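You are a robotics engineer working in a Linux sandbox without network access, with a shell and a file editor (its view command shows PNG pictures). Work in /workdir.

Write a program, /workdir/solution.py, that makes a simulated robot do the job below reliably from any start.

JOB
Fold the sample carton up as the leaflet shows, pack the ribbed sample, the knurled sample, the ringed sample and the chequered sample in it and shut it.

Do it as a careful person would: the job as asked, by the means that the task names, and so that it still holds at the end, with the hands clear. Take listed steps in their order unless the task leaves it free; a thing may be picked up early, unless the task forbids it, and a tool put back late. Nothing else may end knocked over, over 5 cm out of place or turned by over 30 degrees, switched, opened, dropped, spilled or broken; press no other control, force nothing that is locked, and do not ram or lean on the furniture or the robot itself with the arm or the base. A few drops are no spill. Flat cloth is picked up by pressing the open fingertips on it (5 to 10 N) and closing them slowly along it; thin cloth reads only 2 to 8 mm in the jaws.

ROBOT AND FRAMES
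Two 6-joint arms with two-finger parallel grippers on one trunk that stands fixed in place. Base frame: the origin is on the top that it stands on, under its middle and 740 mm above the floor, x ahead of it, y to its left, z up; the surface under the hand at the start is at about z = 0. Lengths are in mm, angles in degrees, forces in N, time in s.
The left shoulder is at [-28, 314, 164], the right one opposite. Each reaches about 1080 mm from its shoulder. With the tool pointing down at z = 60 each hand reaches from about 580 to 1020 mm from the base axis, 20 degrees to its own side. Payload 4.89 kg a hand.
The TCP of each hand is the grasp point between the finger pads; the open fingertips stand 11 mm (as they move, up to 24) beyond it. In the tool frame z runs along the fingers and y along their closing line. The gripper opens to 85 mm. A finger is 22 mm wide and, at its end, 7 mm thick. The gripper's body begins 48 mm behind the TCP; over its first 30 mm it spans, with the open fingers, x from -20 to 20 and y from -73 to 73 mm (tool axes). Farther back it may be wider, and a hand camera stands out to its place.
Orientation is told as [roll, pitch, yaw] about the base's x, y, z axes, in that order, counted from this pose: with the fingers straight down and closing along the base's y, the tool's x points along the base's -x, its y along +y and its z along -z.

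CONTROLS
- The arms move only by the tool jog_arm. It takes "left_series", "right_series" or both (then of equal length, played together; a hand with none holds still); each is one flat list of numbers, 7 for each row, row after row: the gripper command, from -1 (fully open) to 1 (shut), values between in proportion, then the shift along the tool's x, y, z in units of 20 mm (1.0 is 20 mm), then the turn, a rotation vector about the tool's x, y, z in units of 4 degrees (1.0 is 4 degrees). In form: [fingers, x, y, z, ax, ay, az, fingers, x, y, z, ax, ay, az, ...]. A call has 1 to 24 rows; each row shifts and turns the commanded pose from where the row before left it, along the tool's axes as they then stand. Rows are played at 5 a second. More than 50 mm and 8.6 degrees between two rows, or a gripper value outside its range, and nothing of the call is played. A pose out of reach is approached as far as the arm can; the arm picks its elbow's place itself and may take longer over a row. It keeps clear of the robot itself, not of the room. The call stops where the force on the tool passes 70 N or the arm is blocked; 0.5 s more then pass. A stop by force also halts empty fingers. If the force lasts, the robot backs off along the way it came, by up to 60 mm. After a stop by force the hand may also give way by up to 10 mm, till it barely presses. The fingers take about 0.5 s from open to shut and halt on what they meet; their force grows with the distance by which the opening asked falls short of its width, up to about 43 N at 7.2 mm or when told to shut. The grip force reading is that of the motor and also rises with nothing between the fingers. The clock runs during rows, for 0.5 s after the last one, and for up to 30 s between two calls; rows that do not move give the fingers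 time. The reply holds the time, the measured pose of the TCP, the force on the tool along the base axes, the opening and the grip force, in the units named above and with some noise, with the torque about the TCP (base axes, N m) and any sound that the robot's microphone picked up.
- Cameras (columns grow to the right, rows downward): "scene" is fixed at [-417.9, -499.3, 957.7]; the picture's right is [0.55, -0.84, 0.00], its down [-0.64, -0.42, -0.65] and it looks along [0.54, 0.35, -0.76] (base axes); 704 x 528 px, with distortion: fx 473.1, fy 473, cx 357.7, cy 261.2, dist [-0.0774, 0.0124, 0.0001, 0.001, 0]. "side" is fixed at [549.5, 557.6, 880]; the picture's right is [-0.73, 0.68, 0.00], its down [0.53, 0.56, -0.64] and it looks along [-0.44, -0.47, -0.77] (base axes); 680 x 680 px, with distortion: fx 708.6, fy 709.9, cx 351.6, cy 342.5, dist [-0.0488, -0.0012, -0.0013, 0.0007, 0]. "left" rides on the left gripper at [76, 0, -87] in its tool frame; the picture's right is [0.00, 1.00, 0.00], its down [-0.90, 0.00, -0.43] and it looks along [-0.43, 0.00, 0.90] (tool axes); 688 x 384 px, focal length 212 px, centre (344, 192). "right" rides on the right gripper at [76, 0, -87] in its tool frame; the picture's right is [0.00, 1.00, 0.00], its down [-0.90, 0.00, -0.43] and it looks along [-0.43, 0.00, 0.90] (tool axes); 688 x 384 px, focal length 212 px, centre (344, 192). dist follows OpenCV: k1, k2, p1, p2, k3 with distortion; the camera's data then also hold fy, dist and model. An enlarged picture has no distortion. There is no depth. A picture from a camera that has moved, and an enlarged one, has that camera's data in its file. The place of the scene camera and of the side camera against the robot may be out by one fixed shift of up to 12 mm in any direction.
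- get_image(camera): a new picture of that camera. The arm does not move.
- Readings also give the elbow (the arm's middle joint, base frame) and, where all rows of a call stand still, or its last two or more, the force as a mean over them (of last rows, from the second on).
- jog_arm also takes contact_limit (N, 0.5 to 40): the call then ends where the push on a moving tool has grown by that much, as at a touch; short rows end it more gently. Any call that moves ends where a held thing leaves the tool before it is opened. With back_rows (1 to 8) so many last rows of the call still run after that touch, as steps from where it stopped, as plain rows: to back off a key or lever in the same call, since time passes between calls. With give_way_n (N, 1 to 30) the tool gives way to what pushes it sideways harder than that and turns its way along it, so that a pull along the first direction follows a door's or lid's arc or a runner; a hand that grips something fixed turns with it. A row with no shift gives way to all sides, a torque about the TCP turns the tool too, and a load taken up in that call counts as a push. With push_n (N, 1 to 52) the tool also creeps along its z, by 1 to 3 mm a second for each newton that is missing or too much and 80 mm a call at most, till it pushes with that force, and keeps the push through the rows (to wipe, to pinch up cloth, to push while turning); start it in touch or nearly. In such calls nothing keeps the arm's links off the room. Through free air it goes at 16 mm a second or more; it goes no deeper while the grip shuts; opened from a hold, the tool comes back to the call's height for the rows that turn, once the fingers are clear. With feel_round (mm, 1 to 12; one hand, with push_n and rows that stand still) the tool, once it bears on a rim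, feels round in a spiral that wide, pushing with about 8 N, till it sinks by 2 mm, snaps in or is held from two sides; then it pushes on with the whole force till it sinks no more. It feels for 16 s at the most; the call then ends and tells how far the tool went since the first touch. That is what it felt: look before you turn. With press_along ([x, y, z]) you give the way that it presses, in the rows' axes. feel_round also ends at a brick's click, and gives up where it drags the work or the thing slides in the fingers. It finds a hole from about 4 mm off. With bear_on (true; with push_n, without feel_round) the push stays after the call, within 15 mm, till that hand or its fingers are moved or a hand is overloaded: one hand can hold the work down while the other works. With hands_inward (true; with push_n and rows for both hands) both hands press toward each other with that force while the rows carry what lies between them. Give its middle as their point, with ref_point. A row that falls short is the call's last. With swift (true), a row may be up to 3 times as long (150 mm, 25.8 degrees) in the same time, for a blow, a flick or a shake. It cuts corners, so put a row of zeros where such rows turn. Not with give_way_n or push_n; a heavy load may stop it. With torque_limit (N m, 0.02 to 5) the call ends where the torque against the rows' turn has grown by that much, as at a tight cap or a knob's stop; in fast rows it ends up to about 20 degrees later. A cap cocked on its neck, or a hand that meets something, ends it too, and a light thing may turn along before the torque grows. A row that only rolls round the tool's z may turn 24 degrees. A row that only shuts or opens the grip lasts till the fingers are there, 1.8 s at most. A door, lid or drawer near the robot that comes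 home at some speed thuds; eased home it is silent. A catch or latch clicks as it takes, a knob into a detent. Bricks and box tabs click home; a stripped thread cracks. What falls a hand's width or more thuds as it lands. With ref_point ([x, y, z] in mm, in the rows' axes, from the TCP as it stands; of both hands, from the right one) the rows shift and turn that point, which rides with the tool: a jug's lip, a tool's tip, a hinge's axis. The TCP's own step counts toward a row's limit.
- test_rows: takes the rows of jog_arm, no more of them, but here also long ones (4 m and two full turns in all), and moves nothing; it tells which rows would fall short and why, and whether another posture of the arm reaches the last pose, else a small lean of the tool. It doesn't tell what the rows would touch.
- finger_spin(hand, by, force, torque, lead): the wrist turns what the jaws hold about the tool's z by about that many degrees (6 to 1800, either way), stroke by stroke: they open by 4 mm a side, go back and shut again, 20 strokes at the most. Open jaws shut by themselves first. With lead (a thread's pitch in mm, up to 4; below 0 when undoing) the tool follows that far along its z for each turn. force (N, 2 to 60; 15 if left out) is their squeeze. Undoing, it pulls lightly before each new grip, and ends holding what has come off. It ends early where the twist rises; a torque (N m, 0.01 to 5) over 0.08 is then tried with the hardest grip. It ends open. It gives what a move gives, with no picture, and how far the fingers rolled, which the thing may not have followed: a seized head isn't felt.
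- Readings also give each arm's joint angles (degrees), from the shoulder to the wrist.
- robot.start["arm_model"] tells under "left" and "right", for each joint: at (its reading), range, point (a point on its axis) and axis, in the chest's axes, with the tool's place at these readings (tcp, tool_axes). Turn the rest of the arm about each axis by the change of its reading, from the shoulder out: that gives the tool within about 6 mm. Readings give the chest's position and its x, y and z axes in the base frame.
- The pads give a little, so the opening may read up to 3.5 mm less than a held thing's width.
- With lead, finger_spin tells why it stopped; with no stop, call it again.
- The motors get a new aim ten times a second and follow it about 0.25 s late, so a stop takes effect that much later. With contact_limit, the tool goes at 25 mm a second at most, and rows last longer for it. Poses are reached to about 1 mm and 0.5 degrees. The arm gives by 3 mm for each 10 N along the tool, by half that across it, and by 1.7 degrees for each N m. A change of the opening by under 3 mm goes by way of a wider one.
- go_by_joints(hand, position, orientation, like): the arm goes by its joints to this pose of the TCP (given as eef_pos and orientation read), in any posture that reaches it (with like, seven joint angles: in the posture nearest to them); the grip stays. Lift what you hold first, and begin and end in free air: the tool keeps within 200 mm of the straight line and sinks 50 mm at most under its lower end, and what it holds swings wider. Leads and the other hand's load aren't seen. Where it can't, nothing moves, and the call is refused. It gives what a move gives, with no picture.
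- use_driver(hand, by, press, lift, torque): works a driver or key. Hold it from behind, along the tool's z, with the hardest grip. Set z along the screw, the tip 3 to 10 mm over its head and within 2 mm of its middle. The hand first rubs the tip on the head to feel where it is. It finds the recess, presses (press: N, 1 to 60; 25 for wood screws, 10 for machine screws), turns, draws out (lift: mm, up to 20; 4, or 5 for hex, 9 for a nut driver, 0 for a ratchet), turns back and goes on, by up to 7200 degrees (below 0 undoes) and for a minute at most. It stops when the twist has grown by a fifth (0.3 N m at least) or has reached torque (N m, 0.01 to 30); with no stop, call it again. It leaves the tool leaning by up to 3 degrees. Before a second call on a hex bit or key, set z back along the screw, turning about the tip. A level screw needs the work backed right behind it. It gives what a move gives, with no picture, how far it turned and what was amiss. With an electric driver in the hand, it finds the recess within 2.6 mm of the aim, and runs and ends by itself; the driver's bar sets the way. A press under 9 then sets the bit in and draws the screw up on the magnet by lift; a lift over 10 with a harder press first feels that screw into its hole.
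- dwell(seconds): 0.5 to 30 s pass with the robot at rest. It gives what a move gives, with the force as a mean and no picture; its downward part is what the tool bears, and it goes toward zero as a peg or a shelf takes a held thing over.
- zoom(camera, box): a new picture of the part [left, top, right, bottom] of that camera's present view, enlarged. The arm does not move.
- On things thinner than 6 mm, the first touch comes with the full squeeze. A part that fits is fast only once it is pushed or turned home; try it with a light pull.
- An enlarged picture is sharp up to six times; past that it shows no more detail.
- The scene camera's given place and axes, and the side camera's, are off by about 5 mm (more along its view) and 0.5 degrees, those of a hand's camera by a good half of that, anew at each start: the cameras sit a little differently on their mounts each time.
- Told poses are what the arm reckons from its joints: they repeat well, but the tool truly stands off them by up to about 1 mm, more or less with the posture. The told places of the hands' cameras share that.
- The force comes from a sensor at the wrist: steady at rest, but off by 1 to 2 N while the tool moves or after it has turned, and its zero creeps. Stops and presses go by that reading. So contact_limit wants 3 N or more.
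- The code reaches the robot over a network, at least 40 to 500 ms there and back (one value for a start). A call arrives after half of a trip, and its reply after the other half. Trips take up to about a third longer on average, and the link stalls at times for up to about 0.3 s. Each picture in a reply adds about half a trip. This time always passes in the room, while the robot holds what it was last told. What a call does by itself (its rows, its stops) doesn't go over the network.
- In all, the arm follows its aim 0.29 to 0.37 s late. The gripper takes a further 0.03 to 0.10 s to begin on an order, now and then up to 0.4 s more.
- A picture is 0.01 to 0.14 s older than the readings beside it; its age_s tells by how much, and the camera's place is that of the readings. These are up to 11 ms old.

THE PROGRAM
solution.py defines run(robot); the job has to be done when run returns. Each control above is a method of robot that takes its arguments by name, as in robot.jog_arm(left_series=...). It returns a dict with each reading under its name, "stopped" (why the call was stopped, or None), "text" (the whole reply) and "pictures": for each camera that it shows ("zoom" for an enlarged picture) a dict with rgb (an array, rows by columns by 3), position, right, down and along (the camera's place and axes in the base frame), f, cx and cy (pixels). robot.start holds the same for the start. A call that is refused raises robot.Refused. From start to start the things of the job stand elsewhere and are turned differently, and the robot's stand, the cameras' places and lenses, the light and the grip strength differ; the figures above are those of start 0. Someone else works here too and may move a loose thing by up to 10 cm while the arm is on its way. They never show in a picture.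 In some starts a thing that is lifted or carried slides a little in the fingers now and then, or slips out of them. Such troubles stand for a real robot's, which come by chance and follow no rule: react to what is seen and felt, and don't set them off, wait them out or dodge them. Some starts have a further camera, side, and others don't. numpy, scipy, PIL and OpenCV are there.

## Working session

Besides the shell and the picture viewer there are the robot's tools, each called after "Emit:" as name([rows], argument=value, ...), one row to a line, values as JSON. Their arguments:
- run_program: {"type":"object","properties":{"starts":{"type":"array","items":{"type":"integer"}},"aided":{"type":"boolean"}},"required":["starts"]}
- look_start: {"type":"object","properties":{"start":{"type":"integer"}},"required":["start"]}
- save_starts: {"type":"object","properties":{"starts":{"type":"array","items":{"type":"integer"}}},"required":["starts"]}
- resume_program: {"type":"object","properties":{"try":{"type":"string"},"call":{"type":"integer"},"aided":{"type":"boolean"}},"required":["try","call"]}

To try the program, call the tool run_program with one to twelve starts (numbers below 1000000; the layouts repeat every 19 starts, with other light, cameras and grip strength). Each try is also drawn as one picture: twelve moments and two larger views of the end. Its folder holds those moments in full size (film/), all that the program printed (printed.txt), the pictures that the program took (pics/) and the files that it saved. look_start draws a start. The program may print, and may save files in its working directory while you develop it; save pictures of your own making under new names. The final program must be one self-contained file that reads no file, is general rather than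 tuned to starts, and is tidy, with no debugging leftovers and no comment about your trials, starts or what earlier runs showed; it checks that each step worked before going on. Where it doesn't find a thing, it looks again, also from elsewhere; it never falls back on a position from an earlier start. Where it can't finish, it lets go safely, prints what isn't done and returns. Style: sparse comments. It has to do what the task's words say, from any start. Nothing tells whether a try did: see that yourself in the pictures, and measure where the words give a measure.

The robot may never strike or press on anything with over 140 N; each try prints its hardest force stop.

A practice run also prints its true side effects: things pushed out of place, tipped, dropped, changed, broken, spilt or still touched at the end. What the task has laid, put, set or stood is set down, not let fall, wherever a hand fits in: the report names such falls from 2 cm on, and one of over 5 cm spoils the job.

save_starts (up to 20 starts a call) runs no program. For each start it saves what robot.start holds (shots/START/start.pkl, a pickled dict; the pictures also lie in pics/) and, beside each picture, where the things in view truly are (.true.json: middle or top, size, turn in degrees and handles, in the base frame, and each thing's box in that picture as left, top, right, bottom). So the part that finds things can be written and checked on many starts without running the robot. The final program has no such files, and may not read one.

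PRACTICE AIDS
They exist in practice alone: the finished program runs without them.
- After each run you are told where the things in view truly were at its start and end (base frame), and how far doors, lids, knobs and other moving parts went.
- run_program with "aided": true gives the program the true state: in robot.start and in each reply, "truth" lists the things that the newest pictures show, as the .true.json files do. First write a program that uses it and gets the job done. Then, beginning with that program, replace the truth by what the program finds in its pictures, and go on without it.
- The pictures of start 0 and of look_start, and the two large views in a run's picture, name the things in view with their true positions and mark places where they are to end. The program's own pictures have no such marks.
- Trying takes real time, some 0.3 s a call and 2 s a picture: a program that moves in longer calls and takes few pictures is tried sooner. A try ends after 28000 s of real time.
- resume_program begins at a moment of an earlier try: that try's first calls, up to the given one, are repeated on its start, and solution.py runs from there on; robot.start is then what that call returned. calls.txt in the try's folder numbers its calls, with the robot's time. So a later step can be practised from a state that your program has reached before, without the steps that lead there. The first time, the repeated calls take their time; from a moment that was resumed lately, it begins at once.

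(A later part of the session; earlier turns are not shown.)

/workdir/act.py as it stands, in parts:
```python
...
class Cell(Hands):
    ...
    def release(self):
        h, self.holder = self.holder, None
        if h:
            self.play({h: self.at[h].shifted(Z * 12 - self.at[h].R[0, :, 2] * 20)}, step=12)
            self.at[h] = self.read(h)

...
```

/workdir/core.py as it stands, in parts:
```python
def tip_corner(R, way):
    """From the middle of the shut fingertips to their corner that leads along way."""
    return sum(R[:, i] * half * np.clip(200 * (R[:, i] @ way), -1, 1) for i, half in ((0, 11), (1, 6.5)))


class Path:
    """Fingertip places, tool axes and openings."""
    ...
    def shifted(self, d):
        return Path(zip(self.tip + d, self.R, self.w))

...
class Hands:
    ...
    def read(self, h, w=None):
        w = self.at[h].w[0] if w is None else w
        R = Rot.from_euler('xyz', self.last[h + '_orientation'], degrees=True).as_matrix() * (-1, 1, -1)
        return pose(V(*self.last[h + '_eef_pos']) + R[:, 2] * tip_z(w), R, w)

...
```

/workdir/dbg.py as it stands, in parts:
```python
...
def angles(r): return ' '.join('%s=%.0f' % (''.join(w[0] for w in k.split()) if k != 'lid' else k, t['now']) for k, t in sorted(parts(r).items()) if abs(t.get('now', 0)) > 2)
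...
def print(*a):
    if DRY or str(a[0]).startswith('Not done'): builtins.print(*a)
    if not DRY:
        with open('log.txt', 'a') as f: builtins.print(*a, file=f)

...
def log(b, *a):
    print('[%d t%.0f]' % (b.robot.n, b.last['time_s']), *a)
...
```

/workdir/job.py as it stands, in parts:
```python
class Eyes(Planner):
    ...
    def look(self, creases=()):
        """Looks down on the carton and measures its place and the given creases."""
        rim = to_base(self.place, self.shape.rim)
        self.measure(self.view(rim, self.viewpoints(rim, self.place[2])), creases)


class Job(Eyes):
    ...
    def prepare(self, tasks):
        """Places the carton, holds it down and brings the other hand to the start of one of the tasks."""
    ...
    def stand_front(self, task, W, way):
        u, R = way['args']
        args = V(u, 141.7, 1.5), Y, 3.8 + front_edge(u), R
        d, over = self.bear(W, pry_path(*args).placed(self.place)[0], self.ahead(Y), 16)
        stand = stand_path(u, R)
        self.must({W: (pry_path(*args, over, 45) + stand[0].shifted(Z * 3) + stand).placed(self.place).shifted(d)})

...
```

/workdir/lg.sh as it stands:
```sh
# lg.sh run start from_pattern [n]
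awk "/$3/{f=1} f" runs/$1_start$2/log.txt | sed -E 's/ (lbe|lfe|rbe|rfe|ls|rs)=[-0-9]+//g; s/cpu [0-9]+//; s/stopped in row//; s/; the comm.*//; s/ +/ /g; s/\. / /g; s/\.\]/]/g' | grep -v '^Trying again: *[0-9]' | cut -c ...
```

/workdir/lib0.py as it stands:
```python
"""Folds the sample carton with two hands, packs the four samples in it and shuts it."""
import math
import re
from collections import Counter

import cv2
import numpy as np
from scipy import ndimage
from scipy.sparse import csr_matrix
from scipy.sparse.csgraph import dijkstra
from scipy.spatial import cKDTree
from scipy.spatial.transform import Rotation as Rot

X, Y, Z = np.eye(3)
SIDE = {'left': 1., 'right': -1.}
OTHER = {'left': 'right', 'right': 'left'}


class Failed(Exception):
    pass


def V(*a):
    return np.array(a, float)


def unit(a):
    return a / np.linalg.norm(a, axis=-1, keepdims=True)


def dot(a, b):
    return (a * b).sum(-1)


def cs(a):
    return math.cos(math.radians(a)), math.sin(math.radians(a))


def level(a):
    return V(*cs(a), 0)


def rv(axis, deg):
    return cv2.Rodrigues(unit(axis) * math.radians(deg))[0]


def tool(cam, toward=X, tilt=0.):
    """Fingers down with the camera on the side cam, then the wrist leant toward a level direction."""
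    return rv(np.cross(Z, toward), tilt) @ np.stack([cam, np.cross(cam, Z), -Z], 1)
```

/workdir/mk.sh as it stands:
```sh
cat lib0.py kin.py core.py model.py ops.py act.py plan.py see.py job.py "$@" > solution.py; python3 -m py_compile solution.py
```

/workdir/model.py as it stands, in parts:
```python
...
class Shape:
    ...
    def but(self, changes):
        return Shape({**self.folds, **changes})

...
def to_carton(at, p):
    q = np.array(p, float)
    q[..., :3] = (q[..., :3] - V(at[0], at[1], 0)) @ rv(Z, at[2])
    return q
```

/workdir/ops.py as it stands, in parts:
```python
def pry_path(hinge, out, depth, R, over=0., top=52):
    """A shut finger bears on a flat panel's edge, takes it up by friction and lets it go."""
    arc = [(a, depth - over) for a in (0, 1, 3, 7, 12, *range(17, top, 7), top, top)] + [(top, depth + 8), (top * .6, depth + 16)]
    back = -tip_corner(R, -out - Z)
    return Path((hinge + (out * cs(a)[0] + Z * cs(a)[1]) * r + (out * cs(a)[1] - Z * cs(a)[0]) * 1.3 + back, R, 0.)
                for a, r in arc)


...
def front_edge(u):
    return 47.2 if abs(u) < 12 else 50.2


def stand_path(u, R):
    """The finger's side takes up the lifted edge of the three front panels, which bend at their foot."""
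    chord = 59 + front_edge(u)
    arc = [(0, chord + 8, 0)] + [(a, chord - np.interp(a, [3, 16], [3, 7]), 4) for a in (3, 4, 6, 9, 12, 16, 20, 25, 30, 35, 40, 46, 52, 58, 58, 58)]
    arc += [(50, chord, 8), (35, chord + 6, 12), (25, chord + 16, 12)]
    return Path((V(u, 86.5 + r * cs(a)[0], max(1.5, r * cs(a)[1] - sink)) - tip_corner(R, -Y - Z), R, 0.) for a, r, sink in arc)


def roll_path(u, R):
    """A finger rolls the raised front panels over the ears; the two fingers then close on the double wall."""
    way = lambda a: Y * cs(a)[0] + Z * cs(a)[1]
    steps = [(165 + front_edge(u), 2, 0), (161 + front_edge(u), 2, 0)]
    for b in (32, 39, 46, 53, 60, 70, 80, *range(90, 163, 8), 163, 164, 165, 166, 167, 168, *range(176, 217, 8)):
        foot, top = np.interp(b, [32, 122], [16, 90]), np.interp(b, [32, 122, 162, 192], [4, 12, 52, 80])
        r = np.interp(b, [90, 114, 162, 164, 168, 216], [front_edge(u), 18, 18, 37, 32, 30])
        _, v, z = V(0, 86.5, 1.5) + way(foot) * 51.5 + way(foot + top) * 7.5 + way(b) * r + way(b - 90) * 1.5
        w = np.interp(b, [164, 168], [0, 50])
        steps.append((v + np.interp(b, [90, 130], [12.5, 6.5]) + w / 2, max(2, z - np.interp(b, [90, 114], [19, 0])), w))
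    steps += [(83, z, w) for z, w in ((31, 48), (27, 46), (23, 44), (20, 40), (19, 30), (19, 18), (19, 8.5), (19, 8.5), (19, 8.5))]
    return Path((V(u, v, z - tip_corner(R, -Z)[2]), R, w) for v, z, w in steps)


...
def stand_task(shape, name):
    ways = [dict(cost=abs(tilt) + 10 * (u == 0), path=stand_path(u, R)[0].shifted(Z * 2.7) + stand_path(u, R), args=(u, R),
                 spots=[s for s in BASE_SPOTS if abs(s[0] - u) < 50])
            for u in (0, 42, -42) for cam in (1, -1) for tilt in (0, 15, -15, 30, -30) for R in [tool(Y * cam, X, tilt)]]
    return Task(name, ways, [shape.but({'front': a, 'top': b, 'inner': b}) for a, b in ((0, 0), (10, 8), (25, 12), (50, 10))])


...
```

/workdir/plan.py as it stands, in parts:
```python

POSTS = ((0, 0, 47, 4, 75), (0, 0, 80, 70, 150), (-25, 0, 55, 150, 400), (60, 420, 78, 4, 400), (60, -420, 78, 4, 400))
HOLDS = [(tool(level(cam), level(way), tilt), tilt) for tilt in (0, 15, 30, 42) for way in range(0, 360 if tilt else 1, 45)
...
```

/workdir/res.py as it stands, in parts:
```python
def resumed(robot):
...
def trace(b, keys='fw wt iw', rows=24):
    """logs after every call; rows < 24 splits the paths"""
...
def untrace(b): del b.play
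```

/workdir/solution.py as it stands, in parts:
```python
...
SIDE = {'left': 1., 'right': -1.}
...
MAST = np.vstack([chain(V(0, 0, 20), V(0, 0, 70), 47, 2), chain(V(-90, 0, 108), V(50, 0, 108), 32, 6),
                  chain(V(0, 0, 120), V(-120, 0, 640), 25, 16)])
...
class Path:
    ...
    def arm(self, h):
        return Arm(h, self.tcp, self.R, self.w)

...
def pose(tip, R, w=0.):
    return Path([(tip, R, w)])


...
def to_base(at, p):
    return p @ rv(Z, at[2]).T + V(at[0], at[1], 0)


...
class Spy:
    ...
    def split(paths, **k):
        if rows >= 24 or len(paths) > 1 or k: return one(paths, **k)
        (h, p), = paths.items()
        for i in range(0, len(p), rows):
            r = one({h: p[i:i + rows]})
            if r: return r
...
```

```bash
cd /workdir && python3 - <<'E'
import re
s=open('ops.py').read()
a=s.index("    chord = 59 + front_edge(u)\n"); b=s.index("def roll_path")
s=s[:a]+'''    chord = 53.5 + front_edge(u)
    arc = [(0, chord + 13), (0, chord + 3)] + [(a, chord) for a in (11, 14, 18, 22, 26, 31, 36, 41, 46, 52, 58, 58, 58)]
    arc += [(50, chord + 3), (38, chord + 10), (30, chord + 20)]
    return Path((V(u, 86.5 + r * cs(a)[0], max(2, r * cs(a)[1] - 16)) - tip_corner(R, -Y - Z), R, 0.) for a, r in arc)


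'''+s[b:]
s=s.replace("path=stand_path(u, R)[0].shifted(Z * 2.7) + stand_path(u, R)","path=stand_path(u, R)[0].shifted(Z * 2.2) + stand_path(u, R)")
s=s.replace("for a, b in ((0, 0), (10, 8), (25, 12), (50, 10))])","for a, b in ((0, 0), (0, 30), (25, 20), (45, 20))])")
open('ops.py','w').write(s)
s=open('job.py').read()
s=s.replace("pry_path(*args, over, 45)","pry_path(*args, over, 62)")
open('job.py','w').write(s)
E
cat > e.py <<'E'


def run(robot):
    b, step = resumed(robot); np.set_printoptions(formatter={'float': '{:.1f}'.format})
    for mk, act, rows in [(stand_task, b.stand_front, 3), (roll_task, b.roll_front, 4)][step - 3:]:
        task, W, way = b.prepare([mk(b.shape, 'front')])
        builtins.print(W, b.place, 'u', way['path'].tip[0], 'z', way['path'].R[0, :, 2], 'x', way['path'].R[0, :, 0], 'hold', to_carton(b.place, b.at[OTHER[W]].tip[0]))
        trace(b, rows=rows); act(task, W, way); untrace(b); b.release(); b.shape = b.shape.but({'front': 16, 'top': 3, 'inner': 20}) if mk is stand_task else b.shape
        b.look(['front', 'top', 'inner']); builtins.print(angles(b.robot.now))
E
sh mk.sh dbg.py aid.py res_tab.py res.py e.py
```

```text
(no output)
```

Emit:
resume_program(try="053_start25", call=167, aided=true)

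```text
start 25: the program ran to its end; ended at 555 s after 89 calls; force stops 0; side effects: none; picture: runs/058_start25/film.png
truly, at the start (base frame, mm): sample carton middle [210.0, 164.0, 2.0], turned 179.0 degrees; ribbed sample middle [204.0, -254.0, 16.0], turned -108.0 degrees; sample carton inside top [210.0, 162.0, 3.0], turned 179.0 degrees; knurled sample middle [275.0, -281.0, 16.0], turned -113.0 degrees; ringed sample middle [346.0, -307.0, 16.0], turned -109.0 degrees; chequered sample middle [418.0, -334.0, 16.0], turned -112.0 degrees; sample carton leaflet middle [453.0, 102.0, 133.0], turned -86.0 degrees; sample board middle [309.0, -293.0, 4.0], turned -111.0 degrees; sample carton left back ear middle [315.0, 50.0, 2.0], turned to 0.0 degrees (shut 90.0, open 0.0); sample carton left lid wing middle [303.0, -60.0, 2.0], turned to 0.0 degrees (shut 90.0, open 0.0); sample carton left side middle [317.0, 162.0, 2.0], turned to -0.0 degrees (shut 90.0, open 0.0)
truly, at the end (base frame, mm): sample carton middle [129.0, 143.0, 2.0], turned -152.0 degrees; ribbed sample middle [204.0, -254.0, 16.0], turned -108.0 degrees; sample carton inside top [129.0, 141.0, 3.0], turned -152.0 degrees; knurled sample middle [275.0, -281.0, 16.0], turned -113.0 degrees; ringed sample middle [346.0, -307.0, 16.0], turned -109.0 degrees; chequered sample middle [418.0, -334.0, 16.0], turned -112.0 degrees; sample carton right back ear middle [121.0, 41.0, 29.0], turned to 84.6 degrees (shut 90.0, open 0.0); sample carton left back ear middle [217.0, 93.0, 28.0], turned to 84.2 degrees (shut 90.0, open 0.0); sample carton right side middle [55.0, 103.0, 27.0], turned to 85.7 degrees (shut 90.0, open 0.0); sample carton back wall middle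 [182.0, 44.0, 2.0], turned to -0.0 degrees (shut 90.0, open 0.0); sample carton right lid wing middle [148.0, -99.0, 2.0], turned to 0.2 degrees (shut 90.0, open 0.0); sample carton lid middle [232.0, -50.0, 2.0], turned to 0.0 degrees (shut 90.0, open 0.0); sample carton left side middle [201.0, 182.0, 27.0], turned to 87.5 degrees (shut 90.0, open 0.0); sample carton right front ear middle [40.0, 193.0, 29.0], turned to 85.3 degrees (shut 90.0, open 0.0); sample carton left lid wing middle [319.0, -8.0, 2.0], turned to 0.3 degrees (shut 90.0, open 0.0); sample carton lid flap middle [281.0, -141.0, 2.0], turned to 0.3 degrees (shut 90.0, open 0.0)
truly, parts that move: sample carton left back ear turns from 90 (shut) to 0 (open) degrees: 0 at the start, 0 to 84.4 on the way, 84.2 at the end; sample carton left lid wing turns from 90 (shut) to 0 (open) degrees: 0 at the start, 0 to 0.3 on the way, 0.3 at the end; sample carton left side turns from 90 (shut) to 0 (open) degrees: -0 at the start, -0 to 92 on the way, 87.5 at the end; sample carton right back ear turns from 90 (shut) to 0 (open) degrees: 84.9 at the start, 84.6 to 84.9 on the way, 84.6 at the end; sample carton right side turns from 90 (shut) to 0 (open) degrees: 87.3 at the start, 85.7 to 87.3 on the way, 85.7 at the end; sample carton back wall turns from 90 (shut) to 0 (open) degrees: -0.9 at the start, -0.9 to 0.3 on the way, -0 at the end; sample carton right front ear turns from 90 (shut) to 0 (open) degrees: 85.1 at the start, 85 to 90 on the way, 85.3 at the end; sample carton right lid wing turns from 90 (shut) to 0 (open) degrees: 0.3 at the start, 0.2 to 0.3 on the way, 0.2 at the end
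 w0.0  iw=14  
47 l [-42.3 80.4 71.0] F[0 0 0] w50.4  iw=14  
48 l [-42.8 81.8 50.7] F[0 0 0] w50.4  iw=14  
49 l [-42.2 83.0 32.5] F[0 0 0] w46.7  iw=14  
50 l [-41.8 83.3 24.2] F[0 0 0] w17.9  iw=14  
51 l [-41.6 83.3 25.4] F[0 0 0] w8.3 MOVED [1.8 1.3 1.0] iw=14  
52 r [0.2 -61.9 19.3] F[ 0  0 -1] w0.0  iw=14  the right arm fell short
53 r [27.1 87.7 67.0] F[ 0  0 -1] w0.0  iw=14  
54 r [28.0 88.5 58.3] F[ 0 -1 -1] w0.0  iw=14  
55 r [28.0 88.4 55.5] F[ 0  0 -1] w0.0  iw=14  
56 r [28.0 88.4 52.9] F[-1  0 -1] w0.0  iw=14  
57 r [28.4 89.4 49.7] F[-1  0 -2] w0.0  iw=14  
58 r [28.2 89.0 47.1] F[-1 -1  0] w0.0 MOVED [2.7 0.8 0.0] iw=14  
59 r [28.3 89.0 45.6] F[-2 -1  5] w0.0 MOVED [3.6 0.3 0.0] iw=14  
60 r [28.4 89.1 45.4] F[-4 -1 10] w0.0 MOVED [3.6 0.3 0.0] iw=14  
61 r [28.5 89.4 45.3] F[-5 -2 17] w0.0 MOVED [4.1 1.2 0.0] iw=14  
62 r [28.7 88.8 67.4] F[ 0  0 -2] w0.0 MOVED [3.6 0.3 0.0] iw=14  
63 l [-41.8 82.9 25.2] F[0 0 0] w4.8 MOVED [3.6 0.3 0.0] iw=14  
64 r [28.5 88.8 59.0] F[ 0 -1 -1] w0.0 MOVED [3.6 0.3 0.0] iw=14  
65 r [28.4 88.6 56.2] F[0 0 0] w0.0 MOVED [3.6 0.3 0.0] iw=14  
66 r [28.5 88.8 53.3] F[-1 -1 -1] w0.0 MOVED [3.6 0.3 0.0] iw=14  
67 r [29.0 89.8 50.3] F[ 0 -1 -1] w0.0 MOVED [3.6 0.3 0.0] iw=14  
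68 r [28.1 90.1 47.3] F[-2 -1  0] w0.0 MOVED [3.6 0.3 0.0] iw=14  
69 r [28.2 89.9 44.1] F[-1  0  1] w0.0 MOVED [5.8 0.2 0.0] iw=14  
70 r [28.4 89.9 43.7] F[-1 -1  6] w0.0 MOVED [5.8 0.2 0.0] iw=14  
71 r [28.6 89.7 43.8] F[-4 -2 11] w0.0 MOVED [5.8 0.2 0.0] iw=14  
72 r [28.3 89.5 67.5] F[-1  0 -1] w0.0 MOVED [6.7 -0.3 0.0] iw=14  
73 l [-41.9 82.9 25.2] F[0 0 0] w11.2 MOVED [6.7 -0.3 0.0] iw=14  
74 r [28.4 89.6 59.1] F[ 0  0 -1] w0.0 MOVED [6.7 -0.3 0.0] iw=14  
75 r [28.8 89.6 56.2] F[ 0 -1 -1] w0.0 MOVED [6.7 -0.3 0.0] iw=14  
76 r [28.1 90.1 53.1] F[ 0  0 -1] w0.0 MOVED [6.7 -0.3 0.0] iw=14  
77 r [27.7 90.0 50.1] F[ 0  0 -1] w0.0 MOVED [6.7 -0.3 0.0] iw=14  
78 r [28.5 90.5 47.8] F[-1  0 -1] w0.0 MOVED [6.7 -0.3 0.0] iw=14  
79 r [28.2 90.7 45.2] F[-1  0  0] w0.0 MOVED [6.7 -0.3 -1.0] iw=14  
80 r [28.3 90.5 42.2] F[ 0 -1  2] w0.0 MOVED [8.9 -0.4 -1.0] iw=14  
81 r [28.4 90.5 41.8] F[-1 -1  7] w0.0 MOVED [8.9 -0.4 -1.0] iw=14  
82 r [28.8 90.7 68.2] F[ 0  0 -1] w0.0 MOVED [8.9 -0.4 -1.0] iw=14  
83 l [-41.8 82.9 25.1] F[0 0 0] w2.9 MOVED [9.3 -1.7 -1.0] iw=14  
84 l [-42.6 82.8 26.4] F[0 0 0] w33.9 MOVED [9.3 -1.7 -1.0] iw=14  
85 l [-72.5 83.4 77.9] F[0 0 0] w33.9 MOVED [9.3 -1.7 -1.0] iw=14  
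lbe=84 ls=88 rbe=85 rfe=85 rs=86
```

```bash
cd /workdir; cut -c1-150 runs/058*/printed.txt | head -44; cat runs/058*/log.txt | cut -c1-150
```

```text
left [118.0 144.0 29.0] u [-36.4 214.2 7.5] z [0.5 0.0 -0.9] x [0.0 -1.0 0.0] hold [1.1 -29.8 2.2]
9 l [-36.8 214.7 2.1] F[ 1 -1  2] w0.0    
10 l [-36.8 214.8 2.1] F[2 0 8] w0.0    
11 l [-36.8 214.7 2.1] F[0 0 0] w0.0    
12 l [-36.3 207.9 2.0] F[0 1 0] w0.0    stopped in row 6 (left hand): the force on the tool changed 
13 l [-36.3 207.9 2.0] F[-2 13  3] w0.0    
14 l [-36.3 207.9 2.0] F[ 0 15  4] w0.0    
15 l [-36.4 207.8 4.3] F[-1 14  0] w0.0    
16 l [-36.3 205.8 16.0] F[-1 15  2] w0.0  iw=8 wt=8  
17 l [-36.2 197.5 34.0] F[-2 14  3] w0.0  iw=22 wt=15  
18 l [-36.2 179.5 46.0] F[0 0 0] w0.0  iw=5  
19 l [-35.8 182.9 57.5] F[0 0 0] w0.0  iw=5  
20 l [-36.2 214.5 4.4] F[ 0 -1  0] w0.0  iw=5  
21 l [-36.2 205.7 10.8] F[-3 25  3] w0.0  iw=10  
22 l [-36.1 196.3 33.4] F[-2 20 10] w0.0  iw=26 wt=11  
23 l [-36.1 175.7 53.8] F[0 0 0] w0.0 MOVED [1.7 -1.0 0.0] iw=32 wt=9  
24 l [-35.5 152.2 73.9] F[ 0  0 -1] w0.0 MOVED [1.7 -1.0 0.0] iw=32 wt=9  
25 l [-35.9 165.6 68.1] F[0 0 0] w0.0 MOVED [1.7 -1.0 0.0] iw=32 wt=9  
26 l [-36.3 204.3 47.8] F[0 0 1] w0.0 MOVED [1.7 -1.0 0.0] iw=32 wt=9  
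lbe=84 lfe=84 ls=87 rbe=85 rfe=85 rs=87
left [120.0 140.0 29.0] u [-42.0 215.2 7.5] z [0.5 0.0 -0.9] x [-0.9 0.0 -0.5] hold [0.8 -61.9 2.1]
42 l [-42.0 187.0 51.2] F[0 1 0] w0.0  iw=14  
43 l [-42.2 142.5 86.2] F[0 0 0] w0.0  iw=14  
44 l [-42.1 95.0 82.8] F[0 0 0] w0.0  iw=14  
45 l [-42.1 75.0 76.2] F[0 0 0] w0.0  iw=14  
46 l [-42.4 52.3 74.7] F[0 0 0] w0.0  iw=14  
47 l [-42.3 80.4 71.0] F[0 0 0] w50.4  iw=14  
48 l [-42.8 81.8 50.7] F[0 0 0] w50.4  iw=14  
49 l [-42.2 83.0 32.5] F[0 0 0] w46.7  iw=14  
50 l [-41.8 83.3 24.2] F[0 0 0] w17.9  iw=14  
51 l [-41.6 83.3 25.4] F[0 0 0] w8.3 MOVED [1.8 1.3 1.0] iw=14  
52 r [0.2 -61.9 19.3] F[ 0  0 -1] w0.0  iw=14  the right arm fell short
53 r [27.1 87.7 67.0] F[ 0  0 -1] w0.0  iw=14  
54 r [28.0 88.5 58.3] F[ 0 -1 -1] w0.0  iw=14  
55 r [28.0 88.4 55.5] F[ 0  0 -1] w0.0  iw=14  
56 r [28.0 88.4 52.9] F[-1  0 -1] w0.0  iw=14  
57 r [28.4 89.4 49.7] F[-1  0 -2] w0.0  iw=14  
58 r [28.2 89.0 47.1] F[-1 -1  0] w0.0 MOVED [2.7 0.8 0.0] iw=14  
59 r [28.3 89.0 45.6] F[-2 -1  5] w0.0 MOVED [3.6 0.3 0.0] iw=14  
60 r [28.4 89.1 45.4] F[-4 -1 10] w0.0 MOVED [3.6 0.3 0.0] iw=14  
61 r [28.5 89.4 45.3] F[-5 -2 17] w0.0 MOVED [4.1 1.2 0.0] iw=14  
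62 r [28.7 88.8 67.4] F[ 0  0 -2] w0.0 MOVED [3.6 0.3 0.0] iw=14  
63 l [-41.8 82.9 25.2] F[0 0 0] w4.8 MOVED [3.6 0.3 0.0] iw=14  
64 r [28.5 88.8 59.0] F[ 0 -1 -1] w0.0 MOVED [3.6 0.3 0.0] iw=14  
[0 t395] plan front left [118.0 144.0 29.0] cost 30 room 23 legs 1 cpu 0
[14 t418]   bear [0.1 -0.2 -1.4] 15 N
[32 t452] look r [120.0 140.0 29.0] off [2.0 -4.0 0.0] lbe=84 lfe=84 ls=87 rbe=85 rfe=85 rs=87 Fmax 25
[32 t452] plan front left [120.0 140.0 29.0] cost 30 room 34 legs 1 cpu 0
[89 t554] look r [129.0 143.0 28.0] off [9.0 3.0 -1.0] lbe=84 ls=88 rbe=85 rfe=85 rs=86 Fmax 18
```

```bash
cd /workdir && ls runs/058*/ runs/058*/pics | head -40; cat mont.py; grep -n "chord" runs/053_start19/*.py | head
```

```text
runs/058_start25/:
calls.txt
d004_hover.pkl
d032_look.pkl
d037_hover.pkl
d089_look.pkl
film
film.png
log.txt
pics
printed.txt
solution.py

runs/058_start25/pics:
208_left.json
208_left.png
209_right.json
209_right.png
239_zoom.json
239_zoom.png
244_left.json
244_left.png
245_right.json
245_right.png
300_zoom.json
300_zoom.png
import sys, cv2, numpy as np, glob, os
# mont.py cols width files...
cols=int(sys.argv[1]); W=int(sys.argv[2]); g=[]
for f in sys.argv[3:]:
    im=cv2.imread(f); im=cv2.resize(im,(W,int(im.shape[0]*W/im.shape[1])),interpolation=cv2.INTER_AREA)
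    cv2.putText(im,os.path.basename(f)[:-4],(4,16),0,0.55,(0,255,255),1,cv2.LINE_AA); g.append(im)
rows=[]
for i in range(0,len(g),cols):
    r=g[i:i+cols]; H=max(x.shape[0] for x in r)
    r=[np.pad(x,((0,H-x.shape[0]),(0,0),(0,0))) for x in r]+[np.zeros((H,W,3),np.uint8)]*(cols-len(r))
    rows.append(np.hstack(r))
cv2.imwrite('/workdir/tmp/v.png',np.vstack(rows))
412:    chord = 59 + front_edge(u)
413:    arc = [(0, chord + 8, 0)] + [(a, chord - np.interp(a, [0, 18], [2, 3]), 4) for a in (3, 4, 6, 9, 12, 16, 20, 25, 30, 35, 40, 46, 52, 58, 58, 58)]
414:    arc += [(50, chord, 8), (35, chord + 6, 12), (25, chord + 16, 12)]
```

```bash
cd /workdir && ls runs/058*/film; python3 mont.py 2 700 runs/058*/pics/239_zoom.png runs/058*/pics/208_left.png $(ls runs/058*/film/* | sed -n '3,4p')
```

```text
00_393s.png
01_414s.png
02_414s.png
03_436s.png
04_461s.png
05_461s.png
06_485s.png
07_485s.png
08_512s.png
09_540s.png
10_540s.png
11_555s.png
```

View /workdir/tmp/v.png

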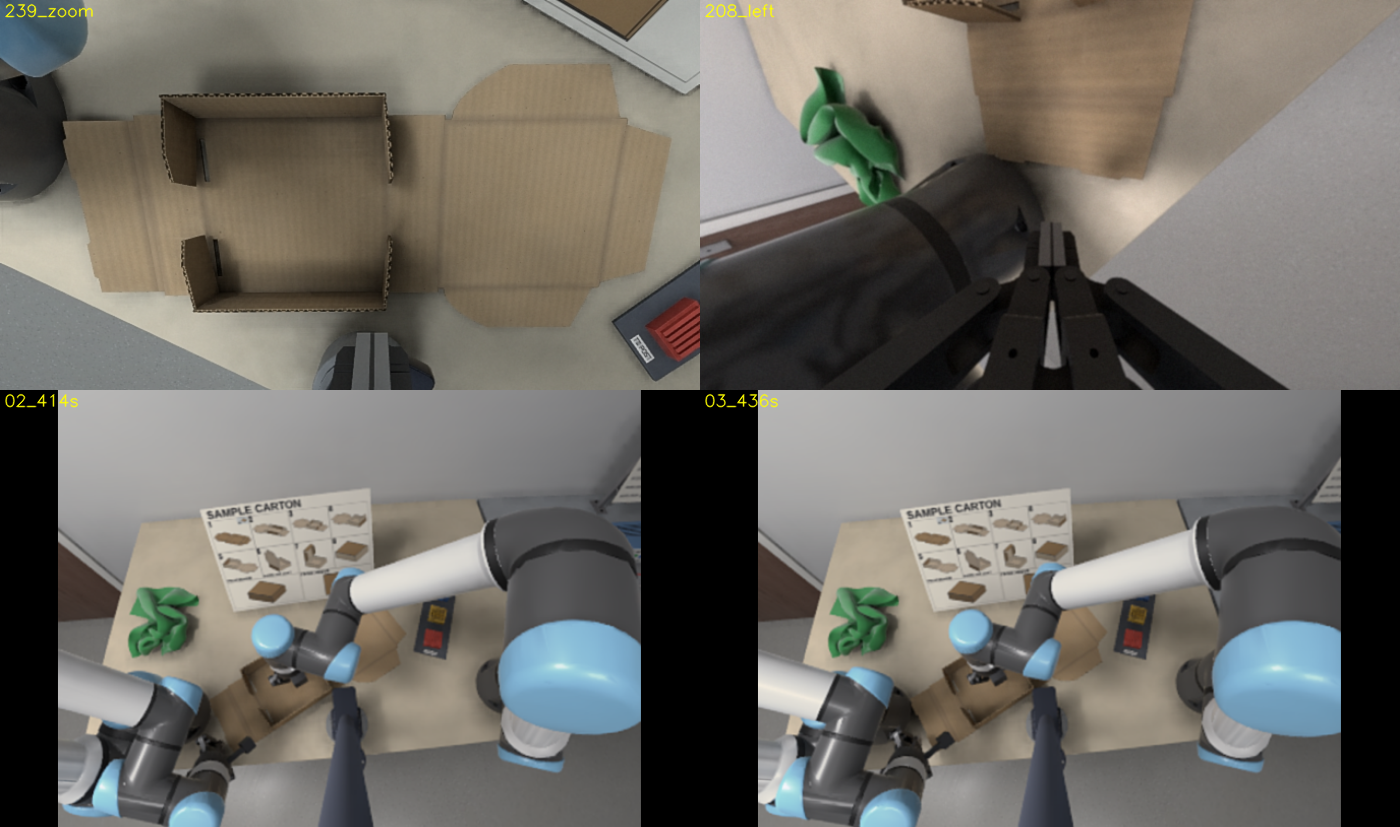

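```bash
cd /workdir && sh mk.sh dbg.py && python3 - <<'E'
import re,glob,numpy as np
from solution import *
for s in range(19,31):
    L=open(f'runs/053_start{s}/log.txt').read().split('\n')
    for i,l in enumerate(L):
        if 'plan front' in l and 'legs 1' in l:
            nxt=[x for x in L[i+1:i+6]]
            if not any('bear' in x for x in nxt[:2]): continue
            at=np.array([float(x) for x in re.search(r'\] plan front \w+ \[(.*?)\]',l)[1].split()])
            e=to_base(at,np.array([(u,195.7 if 25<=abs(u)<=59 else 192.7,0) for u in np.linspace(-76,76,40)]))
            d=np.hypot(e[:,0]-60,e[:,1]-420).min()
            look=[x for x in nxt if 'look' in x]
            print(s,l.split()[4],at,re.search(r'cost \d+',l)[0],'post %.0f'%d,[x[x.index('bear'):] for x in nxt if 'bear' in x][:1],re.findall(r'(?:fw|iw|wt)=\S+',look[0]) if look else '', re.search(r'off \[.*?\]',look[0])[0] if look else '')
E
```

```text
(no output)
```

```bash
cd /workdir && python3 - <<'E'
import re,glob,numpy as np
from solution import *
for s in range(19,31):
    L=open(f'runs/053_start{s}/log.txt').read().split('\n')
    for i,l in enumerate(L):
        if 'plan front' in l and 'legs 1' in l:
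            nxt=[x for x in L[i+1:i+6]]
            if not any('bear' in x for x in nxt[:2]): continue
            at=np.array([float(x) for x in re.search(r'\] plan front \w+ \[(.*?)\]',l)[1].split()])
            e=to_base(at,np.array([(u,195.7 if 25<=abs(u)<=59 else 192.7,0) for u in np.linspace(-76,76,40)]))
            d=np.hypot(e[:,0]-60,e[:,1]-420).min()
            look=[x for x in nxt if 'look' in x]
            __builtins__.print(s,l.split()[4],at,re.search(r'cost \d+',l)[0],'post %.0f'%d,[x[x.index('bear'):] for x in nxt if 'bear' in x][:1],re.findall(r'(?:fw|iw|wt)=\S+',look[0]) if look else '', re.search(r'off \[.*?\]',look[0])[0] if look else '')
E
```

```text
19 right [  80.  167. -106.] cost 15 post 325 ['bear [ 0.4 -0.3 -0.3] 15 N'] ['fw=16'] off [ 0. -1.  0.]
20 left [147. 159. -59.] cost 0 post 234 ['bear [-0.2 -0.1  0.5] 14 N'] ['fw=16'] off [0. 1. 0.]
21 left [ 94. 154. -78.] cost 10 post 256 ['bear [-0.4 -0.7  0. ] 14 N'] ['fw=16', 'iw=6', 'wt=8'] off [0. 0. 0.]
22 right [  96.  144. -102.] cost 0 post 341 ['bear [ 0.1 -0.4  0.5] 14 N'] ['fw=16'] off [ 0. -1.  0.]
23 left [112. 135. -73.] cost 0 post 265 ['bear [0.2 0.  0.1] 15 N'] ['fw=16', 'wt=5'] off [0. 1. 0.]
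24 left [130. 137.  31.] cost 30 post 86 ['bear [-0.3  0.7 -1.6] 14 N'] [] off [-2. -3.  3.]
24 left [109. 135.  34.] cost 30 post 83 ['bear [-0.5 -0.9 -1.5] 13 N'] ['fw=16'] off [0. 0. 0.]
25 left [118. 144.  29.] cost 30 post 77 ['bear [-0.9  0.  -1.4] 16 N'] [] off [1. 1. 0.]
25 left [119. 145.  29.] cost 30 post 77 ['bear [-0.3 -0.3 -1.5] 16 N'] [] off [1. 1. 0.]
25 left [ 60. 147.  44.] cost 30 post 114 ['bear [-0.5 -1.  -0.8] 14 N'] ['fw=16'] off [2. 1. 0.]
26 right [  81.  165. -107.] cost 0 post 330 ['bear [-0.1 -0.  -0.1] 13 N'] ['fw=16'] off [0. 0. 0.]
27 left [ 92. 164. -33.] cost 15 post 90 ['bear [ 0.3  1.1 -0.5] 13 N'] [] off [0. 2. 0.]
27 left [ 92. 166. -33.] cost 40 post 89 ['bear [-0.5 -0.5 -1. ] 13 N'] [] off [1. 0. 0.]
27 left [ 93. 166. -33.] cost 40 post 90 ['bear [ 0.4  0.4 -1.1] 14 N'] [] off [0. 1. 0.]
27 left [ 93. 167. -33.] cost 40 post 89 ['bear [ 0.8  0.2 -0.9] 14 N'] [] off [0. 1. 0.]
27 left [ 93. 168. -33.] cost 40 post 89 ['bear [ 0.1  0.2 -0.9] 13 N'] [] off [0. 1. 0.]
29 left [100. 130.  27.] cost 30 post 86 ['bear [ 0.2  0.2 -1.4] 14 N'] ['fw=16'] off [0. 1. 0.]
```

```bash
cd /workdir && python3 - <<'E'
s=open('ops.py').read()
a=s.index("    chord = 53.5 + front_edge(u)\n"); b=s.index("def roll_path")
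s=s[:a]+'''    chord = 59 + front_edge(u)
    arc = [(0, chord + 8, 0)] + [(a, chord - np.interp(a, [0, 18], [2, 3]), 4) for a in (3, 4, 6, 9, 12, 16, 20, 25, 30, 35, 40, 46, 52, 58, 58, 58)]
    arc += [(50, chord, 8), (35, chord + 6, 12), (25, chord + 16, 12)]
    return Path((V(u, 86.5 + r * cs(a)[0], max(1.5, r * cs(a)[1] - sink)) - tip_corner(R, -Y - Z), R, 0.) for a, r, sink in arc)


'''+s[b:]
s=s.replace("path=stand_path(u, R)[0].shifted(Z * 2.2) + stand_path(u, R)","path=stand_path(u, R)[0].shifted(Z * 2.7) + stand_path(u, R)")
s=s.replace("for a, b in ((0, 0), (0, 30), (25, 20), (45, 20))])","for a, b in ((0, 0), (0, 3), (10, 12), (25, 12), (50, 10))])")
s=s.replace("""dict(cost=abs(tilt) + 10 * (u == 0), path=stand_path""","""dict(cost=10 * (u == 0), path=stand_path""")
s=s.replace("""for u in (0, 42, -42) for cam in (1, -1) for tilt in (0, 15, -15, 30, -30) for R in [tool(Y * cam, X, tilt)]]""","""for u in (0, 42, -42) for R in (tool(Y), tool(-Y))]""")
open('ops.py','w').write(s)
s=open('job.py').read()
s=s.replace("pry_path(*args, over, 62)","pry_path(*args, over, 45)")
open('job.py','w').write(s)
s=open('plan.py').read()
s=s.replace("(60, 420, 78, 4, 400), (60, -420, 78, 4, 400)","(60, 420, 84, 4, 400), (60, -420, 84, 4, 400)")
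open('plan.py','w').write(s)
E
for s in 19 20 21 22 23 24 25 26 27 28 29 30; do echo == $s; grep -n -B1 -E "STOP|Trying|Not done" runs/053_start$s/log.txt | grep -v "left the tool" | sed -E 's/ (lbe|lfe|rbe|rfe|ls|rs)=[-0-9]+//g; s/cpu [0-9]+//; s/stopped in row//; s/; the comm.*//; s/ +/ /g' | grep -v '^--' | grep -v ' look ' | cut -c1-125 | head -7; done
```

```text
== 19
27-[173 t410] plan front right [ 80. 167. -106.] cost 0 room 8 legs 1 
28: STOP 182 2 (left hand): the arm was blocked (arm near the robot's body)
29:Trying again: 2 (left hand): the arm was blocked (arm near the robot's body)
30: STOP 183 1 (left hand): the arm was blocked (arm near the robot's body)
39-[238 t538] plan front right [ 56. 126. -103.] cost 15 room 8 legs 1 
40: STOP 247 2 (left hand): the arm was blocked (arm near the robot's body)
41:Trying again: 2 (left hand): the arm was blocked (arm near the robot's body)
== 20
17-[123 t306] plan ('ear', -1, 1) right [147. 158. -59.] cost 0 room 16 legs 1 
18:Trying again: the right arm fell short
25-[164 t418] plan front right [147. 160. -59.] cost 0 room 23 legs 1 
26:Trying again: the left arm fell short
28:Trying again: the arms cannot get at the flap
30:Trying again: the arms cannot get at the flap
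32:Trying again: the arms cannot get at the flap
== 21
11-[78 t179] plan ('ear', 1, 1) right [ 53. 158. -23.] cost 34 room 21 legs 1 
25-[154 t369] plan ('ear', -1, 1) right [104. 153. -80.] cost 0 room 22 legs 1 
26: STOP 163 17 (left hand): the force on the tool passed its limit at 70 N (the reading
27:Trying again: 17 (left hand): the force on the tool passed its limit at 70 N (the readings are from after the stop)
57-[374 t866] plan back right [141. 153. 17.] cost 0 room 17 legs 1 
58:Trying again: the fold is out of reach
60-[384 t882] plan back right [141. 153. 17.] cost 0 room 19 legs 1 
== 22
25-[166 t444] plan ('ear', -1, 1) left [ 92. 142. -85.] cost 0 room 8 legs 1 
26:Trying again: the fold is out of reach
37:Trying again: the arms cannot get at the flap
39:Trying again: the arms cannot get at the flap
41:Trying again: the arms cannot get at the flap
42: STOP 252 5 (right hand): the arm was blocked
43: STOP 253 3 (right hand): the arm was blocked
== 23
13-[93 t208] plan ('ear', 1, -1) left [ 34. 182. 1.] cost 21 room 12 legs 1 
31-[203 t484] plan front left [112. 136. -73.] cost 0 room 23 legs 1 
32:Trying again: the left arm fell short
49-[326 t766] plan back right [ 93. 174. 29.] cost 0 room 18 legs 1 
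50:Trying again: the holding finger is not on the carton
51: STOP 335 1 (left hand): the arm was blocked (arm near the robot's body)
52: STOP 336 1 (left hand): the arm was blocked (arm near the robot's body)
== 24
21-[142 t391] plan ('ear', -1, 1) left [126. 138. 31.] cost 34 room 19 legs 1 
22: STOP 151 3 (left hand): the force on the tool passed its limit at 70 N (the readings
23:Trying again: 3 (left hand): the force on the tool passed its limit at 70 N (the readings are from after the stop)
25-[157 t424] plan ('ear', -1, 1) left [130. 137. 31.] cost 30 room 12 legs 1 
51-[338 t898] plan back right [120. 147. 37.] cost 0 room 20 legs 1 
52:Trying again: MOVED [-12. 25. -3.]
54-[346 t919] plan back right [108. 172. 34.] cost 15 room 19 legs 1 
== 25
23-[152 t356] plan ('ear', -1, 1) left [118. 144. 29.] cost 34 room 20 legs 1 
37:Trying again: the arms cannot get at the front
39:Trying again: the arms cannot get at the front
41:Trying again: the arms cannot get at the front
43:Trying again: the arms cannot get at the front
45:Trying again: the arms cannot get at the front
47:Not done: roll the front wall over; crease the flap; crease the wings; raise the back wall; pack the samples; shut the lid
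== 26
36-[254 t658] plan front right [ 52. 170. -97.] cost 15 room 15 legs 1 
37: STOP 263 1 (left hand): the arm was blocked (arm near the robot's body)
38:Trying again: 1 (left hand): the arm was blocked (arm near the robot's body)
40-[268 t688] plan front right [ 52. 170. -97.] cost 15 room 15 legs 1 
41: STOP 277 1 (left hand): the arm was blocked (arm near the robot's body)
42:Trying again: 1 (left hand): the arm was blocked (arm near the robot's body)
43: STOP 278 3 (left hand): the arm was blocked (arm near the robot's body)
== 27
19-[124 t289] plan ('ear', -1, 1) left [ 28. 86. -18.] cost 15 room 14 legs 1 
47:Not done: raise the front wall; roll the front wall over; crease the flap; crease the wings; raise the back wall; pack the
== 28
8-[58 t137] plan ('side', -1) left [ 62. 160. -22.] cost 0 room 8 legs 1 
9:Trying again: the fold is out of reach
14-[92 t221] plan ('ear', 1, 1) left [ 65. 157. -22.] cost 34 room 9 legs 1 
24-[142 t357] plan ('ear', -1, -1) left [ 94. 150. -33.] cost 15 room 8 legs 1 
30-[167 t419] plan ('ear', -1, 1) right [ 95. 130. -63.] cost 0 room 8 legs 1 
31:Trying again: the right arm fell short
33:Trying again: the arms cannot get at the front
== 29
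11-[77 t174] plan ('ear', 1, 1) right [ 61. 173. -17.] cost 34 room 15 legs 1 
24-[152 t361] plan ('ear', -1, 1) left [ 99. 149. 27.] cost 34 room 16 legs 1 
49-[321 t742] plan back right [122. 126. 34.] cost 0 room 11 legs 1 
50: STOP 330 1 (left hand): the arm was blocked (hand on something outside)
51:Trying again: 1 (left hand): the arm was blocked (hand on something outside)
52: STOP 331 1 (left hand): the arm was blocked (arm near the robot's body)
54-[335 t766] plan back right [123. 125. 34.] cost 0 room 11 legs 1 
== 30
1-[7 t10] stock [110. 233. -13.]
```

```bash
cd /workdir && p(){ echo "== $1"; sed -n "$2p" runs/053_start$1/calls.txt | cut -c1-200; }; p 19 '176,185'; p 20 '126,136'; p 20 '168,186'; p 21 '158,166'; p 24 '146,153'; p 23 '208,224'; p 28 '170,182'
```

```text
== 19
176 416.9 s get_image
177 417.0 s get_image
178 418.1 s jog_arm
179 419.9 s jog_arm
180 420.0 s test_rows
181 421.1 s jog_arm
182 421.9 s jog_arm
183 422.5 s jog_arm
184 424.4 s jog_arm
185 430.0 s jog_arm
== 20
126 319.9 s jog_arm
127 321.9 s jog_arm
128 328.4 s jog_arm
129 332.6 s jog_arm
130 332.7 s zoom
131 340.0 s jog_arm
132 344.6 s jog_arm
133 344.7 s get_image
134 344.8 s get_image
135 346.1 s jog_arm
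136 348.1 s jog_arm
== 20
168 428.4 s get_image
169 429.6 s jog_arm
170 431.5 s jog_arm
171 431.6 s test_rows
172 434.0 s jog_arm
173 439.6 s jog_arm
174 444.8 s jog_arm
175 446.1 s jog_arm
176 449.3 s jog_arm
177 451.5 s jog_arm
178 452.9 s jog_arm
179 454.2 s jog_arm
180 456.2 s jog_arm
181 458.2 s jog_arm
182 461.3 s jog_arm
183 466.9 s jog_arm
184 469.4 s jog_arm
185 469.5 s zoom
186 474.3 s jog_arm
== 21
158 379.1 s get_image
159 380.2 s jog_arm
160 382.0 s jog_arm
161 382.1 s test_rows
162 384.4 s jog_arm
163 388.1 s jog_arm
164 390.2 s jog_arm
165 392.1 s jog_arm
166 398.4 s jog_arm
== 24
146 400.3 s get_image
147 402.0 s jog_arm
148 404.3 s jog_arm
149 404.7 s test_rows
150 407.4 s jog_arm
151 408.8 s jog_arm
152 411.3 s jog_arm
153 413.8 s jog_arm
== 23
208 494.2 s jog_arm
209 496.2 s jog_arm
210 496.3 s test_rows
211 498.6 s jog_arm
212 504.1 s jog_arm
213 509.0 s jog_arm
214 510.3 s jog_arm
215 514.6 s jog_arm
216 517.0 s jog_arm
217 518.3 s jog_arm
218 519.6 s jog_arm
219 520.9 s jog_arm
220 522.2 s jog_arm
221 523.5 s jog_arm
222 524.9 s jog_arm
223 526.2 s jog_arm
224 527.1 s jog_arm
== 28
170 430.4 s get_image
171 430.8 s get_image
172 432.2 s jog_arm
173 434.2 s jog_arm
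174 434.5 s test_rows
175 436.9 s jog_arm
176 442.6 s jog_arm
177 444.2 s jog_arm
178 446.5 s jog_arm
179 452.3 s jog_arm
180 455.9 s jog_arm
181 456.1 s zoom
182 462.2 s jog_arm
```

```bash
cd /workdir && sh mk.sh && cat > tmp/d5.py <<'E'
import sys,pickle,glob; sys.path.insert(0,'.')
from solution import *
np.set_printoptions(precision=0,suppress=True,linewidth=200)
def comps(h,p,o):
    A=p.arm(h); B=o.arm(OTHER[h])
    def which(a,b):
        d=np.linalg.norm(a[0,:,None,:3]-b[0,None,:,:3],axis=-1)-a[0,:,None,3]-b[0,None,:,3]; i=np.unravel_index(d.argmin(),d.shape); return '%.0f(%d,%d)'%(d.min(),*i)
    return 'q %s end-root %s hand-fore %s mast %s arms %s'%(A.q[0],which(A.end,A.root),which(A.hand,A.fore),which(A.all,MAST[None]),which(A.all,B.all))
for s,c in ((19,182),(19,247),(26,263),(20,128),(21,163),(24,151),(28,177),(22,175),(28,66),(21,384),(29,330)):
    f=[f for f in sorted(glob.glob(f'runs/053_start{s}/d*hover.pkl')) if int(f.split('/d')[1][:3])<=c][-1]
    d=pickle.load(open(f,'rb')); at={h:pose(*d['views'][0]['at'][h]).shifted(-Z*62) for h in SIDE}
    print(s,c,f[-14:],d['place'])
    for h in SIDE: print('   ',h[0],at[h].tip[0],'uv',to_carton(d['place'],at[h].tip[0]),'z',at[h].R[0,:,2]*10,'x',at[h].R[0,:,0]*10,comps(h,at[h],at[OTHER[h]]))
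E
python3 tmp/d5.py
```

```text
19 182 d177_hover.pkl [  80.  167. -106.]
    l [ 79. 167.   5.] uv [ 0. -1.  5.] z [ -0.   0. -10.] x [ 3. 10.  0.] q [ 54. -20. 158. 138.  90. -52.] end-root 38(3,7) hand-fore 89(16,11) mast 74(51,7) arms 65(45,52)
    r [274.  67.   4.] uv [ 42. 214.   4.] z [ -0.  -0. -10.] x [-10.   3.  -0.] q [ 52.  21. 117. 138.  90.  68.] end-root 242(3,11) hand-fore 97(14,11) mast 122(52,7) arms 65(52,45)
19 247 d242_hover.pkl [  56.  126. -103.]
    l [ 37. 176.   6.] uv [-45. -30.   6.] z [  0.   0. -10.] x [ 2. 10.  0.] q [ 63. -23. 159. 137.  90. -40.] end-root 30(0,3) hand-fore 90(16,11) mast 80(51,1) arms 150(45,45)
    r [257.  37.   6.] uv [ 41. 216.   6.] z [  1.   3. -10.] x [-2. -9. -3.] q [ 47.  15. 134. 162.  82. -29.] end-root 173(3,9) hand-fore 105(14,11) mast 108(45,7) arms 150(45,45)
26 263 d258_hover.pkl [ 52. 170. -97.]
    l [-10. 178.   5.] uv [ -1. -63.   5.] z [ -0.  -0. -10.] x [ 1. 10. -0.] q [ 74. -21. 159. 138.  90. -23.] end-root 34(3,7) hand-fore 97(14,11) mast 80(51,1) arms 141(45,45)
    r [260. 143.   4.] uv [  1. 210.   4.] z [  0.   3. -10.] x [ -1. -10.  -3.] q [ 54.  25. 118. 155.  83. -28.] end-root 239(3,11) hand-fore 105(14,11) mast 121(30,7) arms 141(45,45)
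20 128 d115_hover.pkl [167. 179. -29.]
    l [255. 167.  27.] uv [83. 32. 27.] z [ -0.  -0. -10.] x [-5. -9.  0.] q [ 28. -10. 148. 138.  90.  88.] end-root 101(3,8) hand-fore 97(14,11) mast 145(52,7) arms 314(52,6)
    r [ 400. -540.  248.] uv [ 552. -516.  248.] z [  0.  -0. -10.] x [-10.  -0.  -0.] q [-41. -21. 118.  97.  90. -41.] end-root 238(3,11) hand-fore 90(16,11) mast 157(15,20) arms 314(6,52)
21 163 d158_hover.pkl [104. 153. -80.]
    l [-61. 165.  13.] uv [ -41. -161.   13.] z [ 4. -3. -9.] x [ 1. -9.  4.] q [ 115.   -1.  156.  161.  119. -147.] end-root 51(3,7) hand-fore 62(14,11) mast 82(52,2) arms 95(2,40)
    r [220. 264.  58.] uv [-89. 134.  58.] z [ -0.  -0. -10.] x [10.  3. -0.] q [  66.   35.   83.  118.   90. -129.] end-root 283(3,14) hand-fore 97(14,11) mast 84(15,19) arms 95(40,2)
24 151 d146_hover.pkl [126. 138.  31.]
    l [-24. 214.  61.] uv [-90. 143.  61.] z [-3.  4. -9.] x [-5.  7.  5.] q [ 66. -18. 143.  98.  84.  11.] end-root 56(25,6) hand-fore 103(14,11) mast 75(32,12) arms 210(33,30)
    r [302. -78.   6.] uv [  40. -275.    6.] z [  0.  -0. -10.] x [-9. -5. -0.] q [ 36.   8. 135. 143.  90.   5.] end-root 170(3,9) hand-fore 97(14,11) mast 166(52,7) arms 210(30,33)
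28 177 d171_hover.pkl [ 95. 130. -63.]
    l [-66.  93.   9.] uv [ -40. -160.    9.] z [ 2. -4. -9.] x [9. 5. 0.] q [103.  10. 158. 191. 109. -54.] end-root 37(3,7) hand-fore 51(16,11) mast 45(45,3) arms 38(26,51)
    r [175. 271.  66.] uv [-90. 135.  66.] z [ -0.   0. -10.] x [8. 5. 0.] q [  70.   35.   84.  118.   90. -142.] end-root 283(3,14) hand-fore 97(14,11) mast 78(15,19) arms 38(51,26)
22 175 d171_hover.pkl [ 92. 142. -85.]
    l [216. 243.  61.] uv [-90. 132.  61.] z [ -0.  -0. -10.] x [-10.  -2.   0.] q [ 14. -37. 154. 117.  90.  24.] end-root 29(25,6) hand-fore 97(14,11) mast 170(6,1) arms 49(40,51)
    r [265. 107.   7.] uv [ 50. 169.   7.] z [ -2.   2. -10.] x [  1. -10.  -2.] q [ 48.  23. 115. 137.  75. -48.] end-root 248(3,11) hand-fore 113(14,11) mast 155(45,7) arms 49(51,40)
28 66 d062_hover.pkl [ 62. 160. -22.]
    l [-77. 217.   3.] uv [-150.    1.    3.] z [  0.  -0. -10.] x [ 9. -4.  0.] q [  91.  -22.  160.  138.   90. -111.] end-root 28(0,3) hand-fore 97(14,11) mast 123(45,2) arms 67(52,51)
    r [ 91. 114.   6.] uv [ 44. -32.   6.] z [ -1.   2. -10.] x [ 9. -4. -2.] q [ 67.  18. 127. 156.  79. -90.] end-root 205(3,10) hand-fore 108(14,11) mast 14(45,7) arms 67(51,52)
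21 384 d377_hover.pkl [141. 153.  17.]
    l [168. 249.  60.] uv [54. 84. 60.] z [ -2.   1. -10.] x [-3.  9.  2.] q [ 20. -30. 149. 104.  92. -53.] end-root 53(13,6) hand-fore 85(16,11) mast 173(6,1) arms 217(51,51)
    r [141. -98.  64.] uv [ -74. -240.   64.] z [  0.  -0. -10.] x [  3. -10.   0.] q [ 52. -13. 143. 129.  90. -55.] end-root 128(3,8) hand-fore 89(16,11) mast 72(51,7) arms 217(51,51)
29 330 d325_hover.pkl [122. 126.  34.]
    l [ 75. 195.  59.] uv [-1. 84. 59.] z [  3.  -1. -10.] x [8. 6. 2.] q [ 66. -39. 159. 128. 102. -81.] end-root 32(0,3) hand-fore 75(16,11) mast 119(45,7) arms 228(45,51)
    r [319. -31.  67.] uv [  76. -240.   67.] z [ -0.   0. -10.] x [ 6. -8. -0.] q [ 40.   7. 124. 130.  90. -84.] end-root 217(3,10) hand-fore 97(14,11) mast 191(45,7) arms 228(51,45)
```

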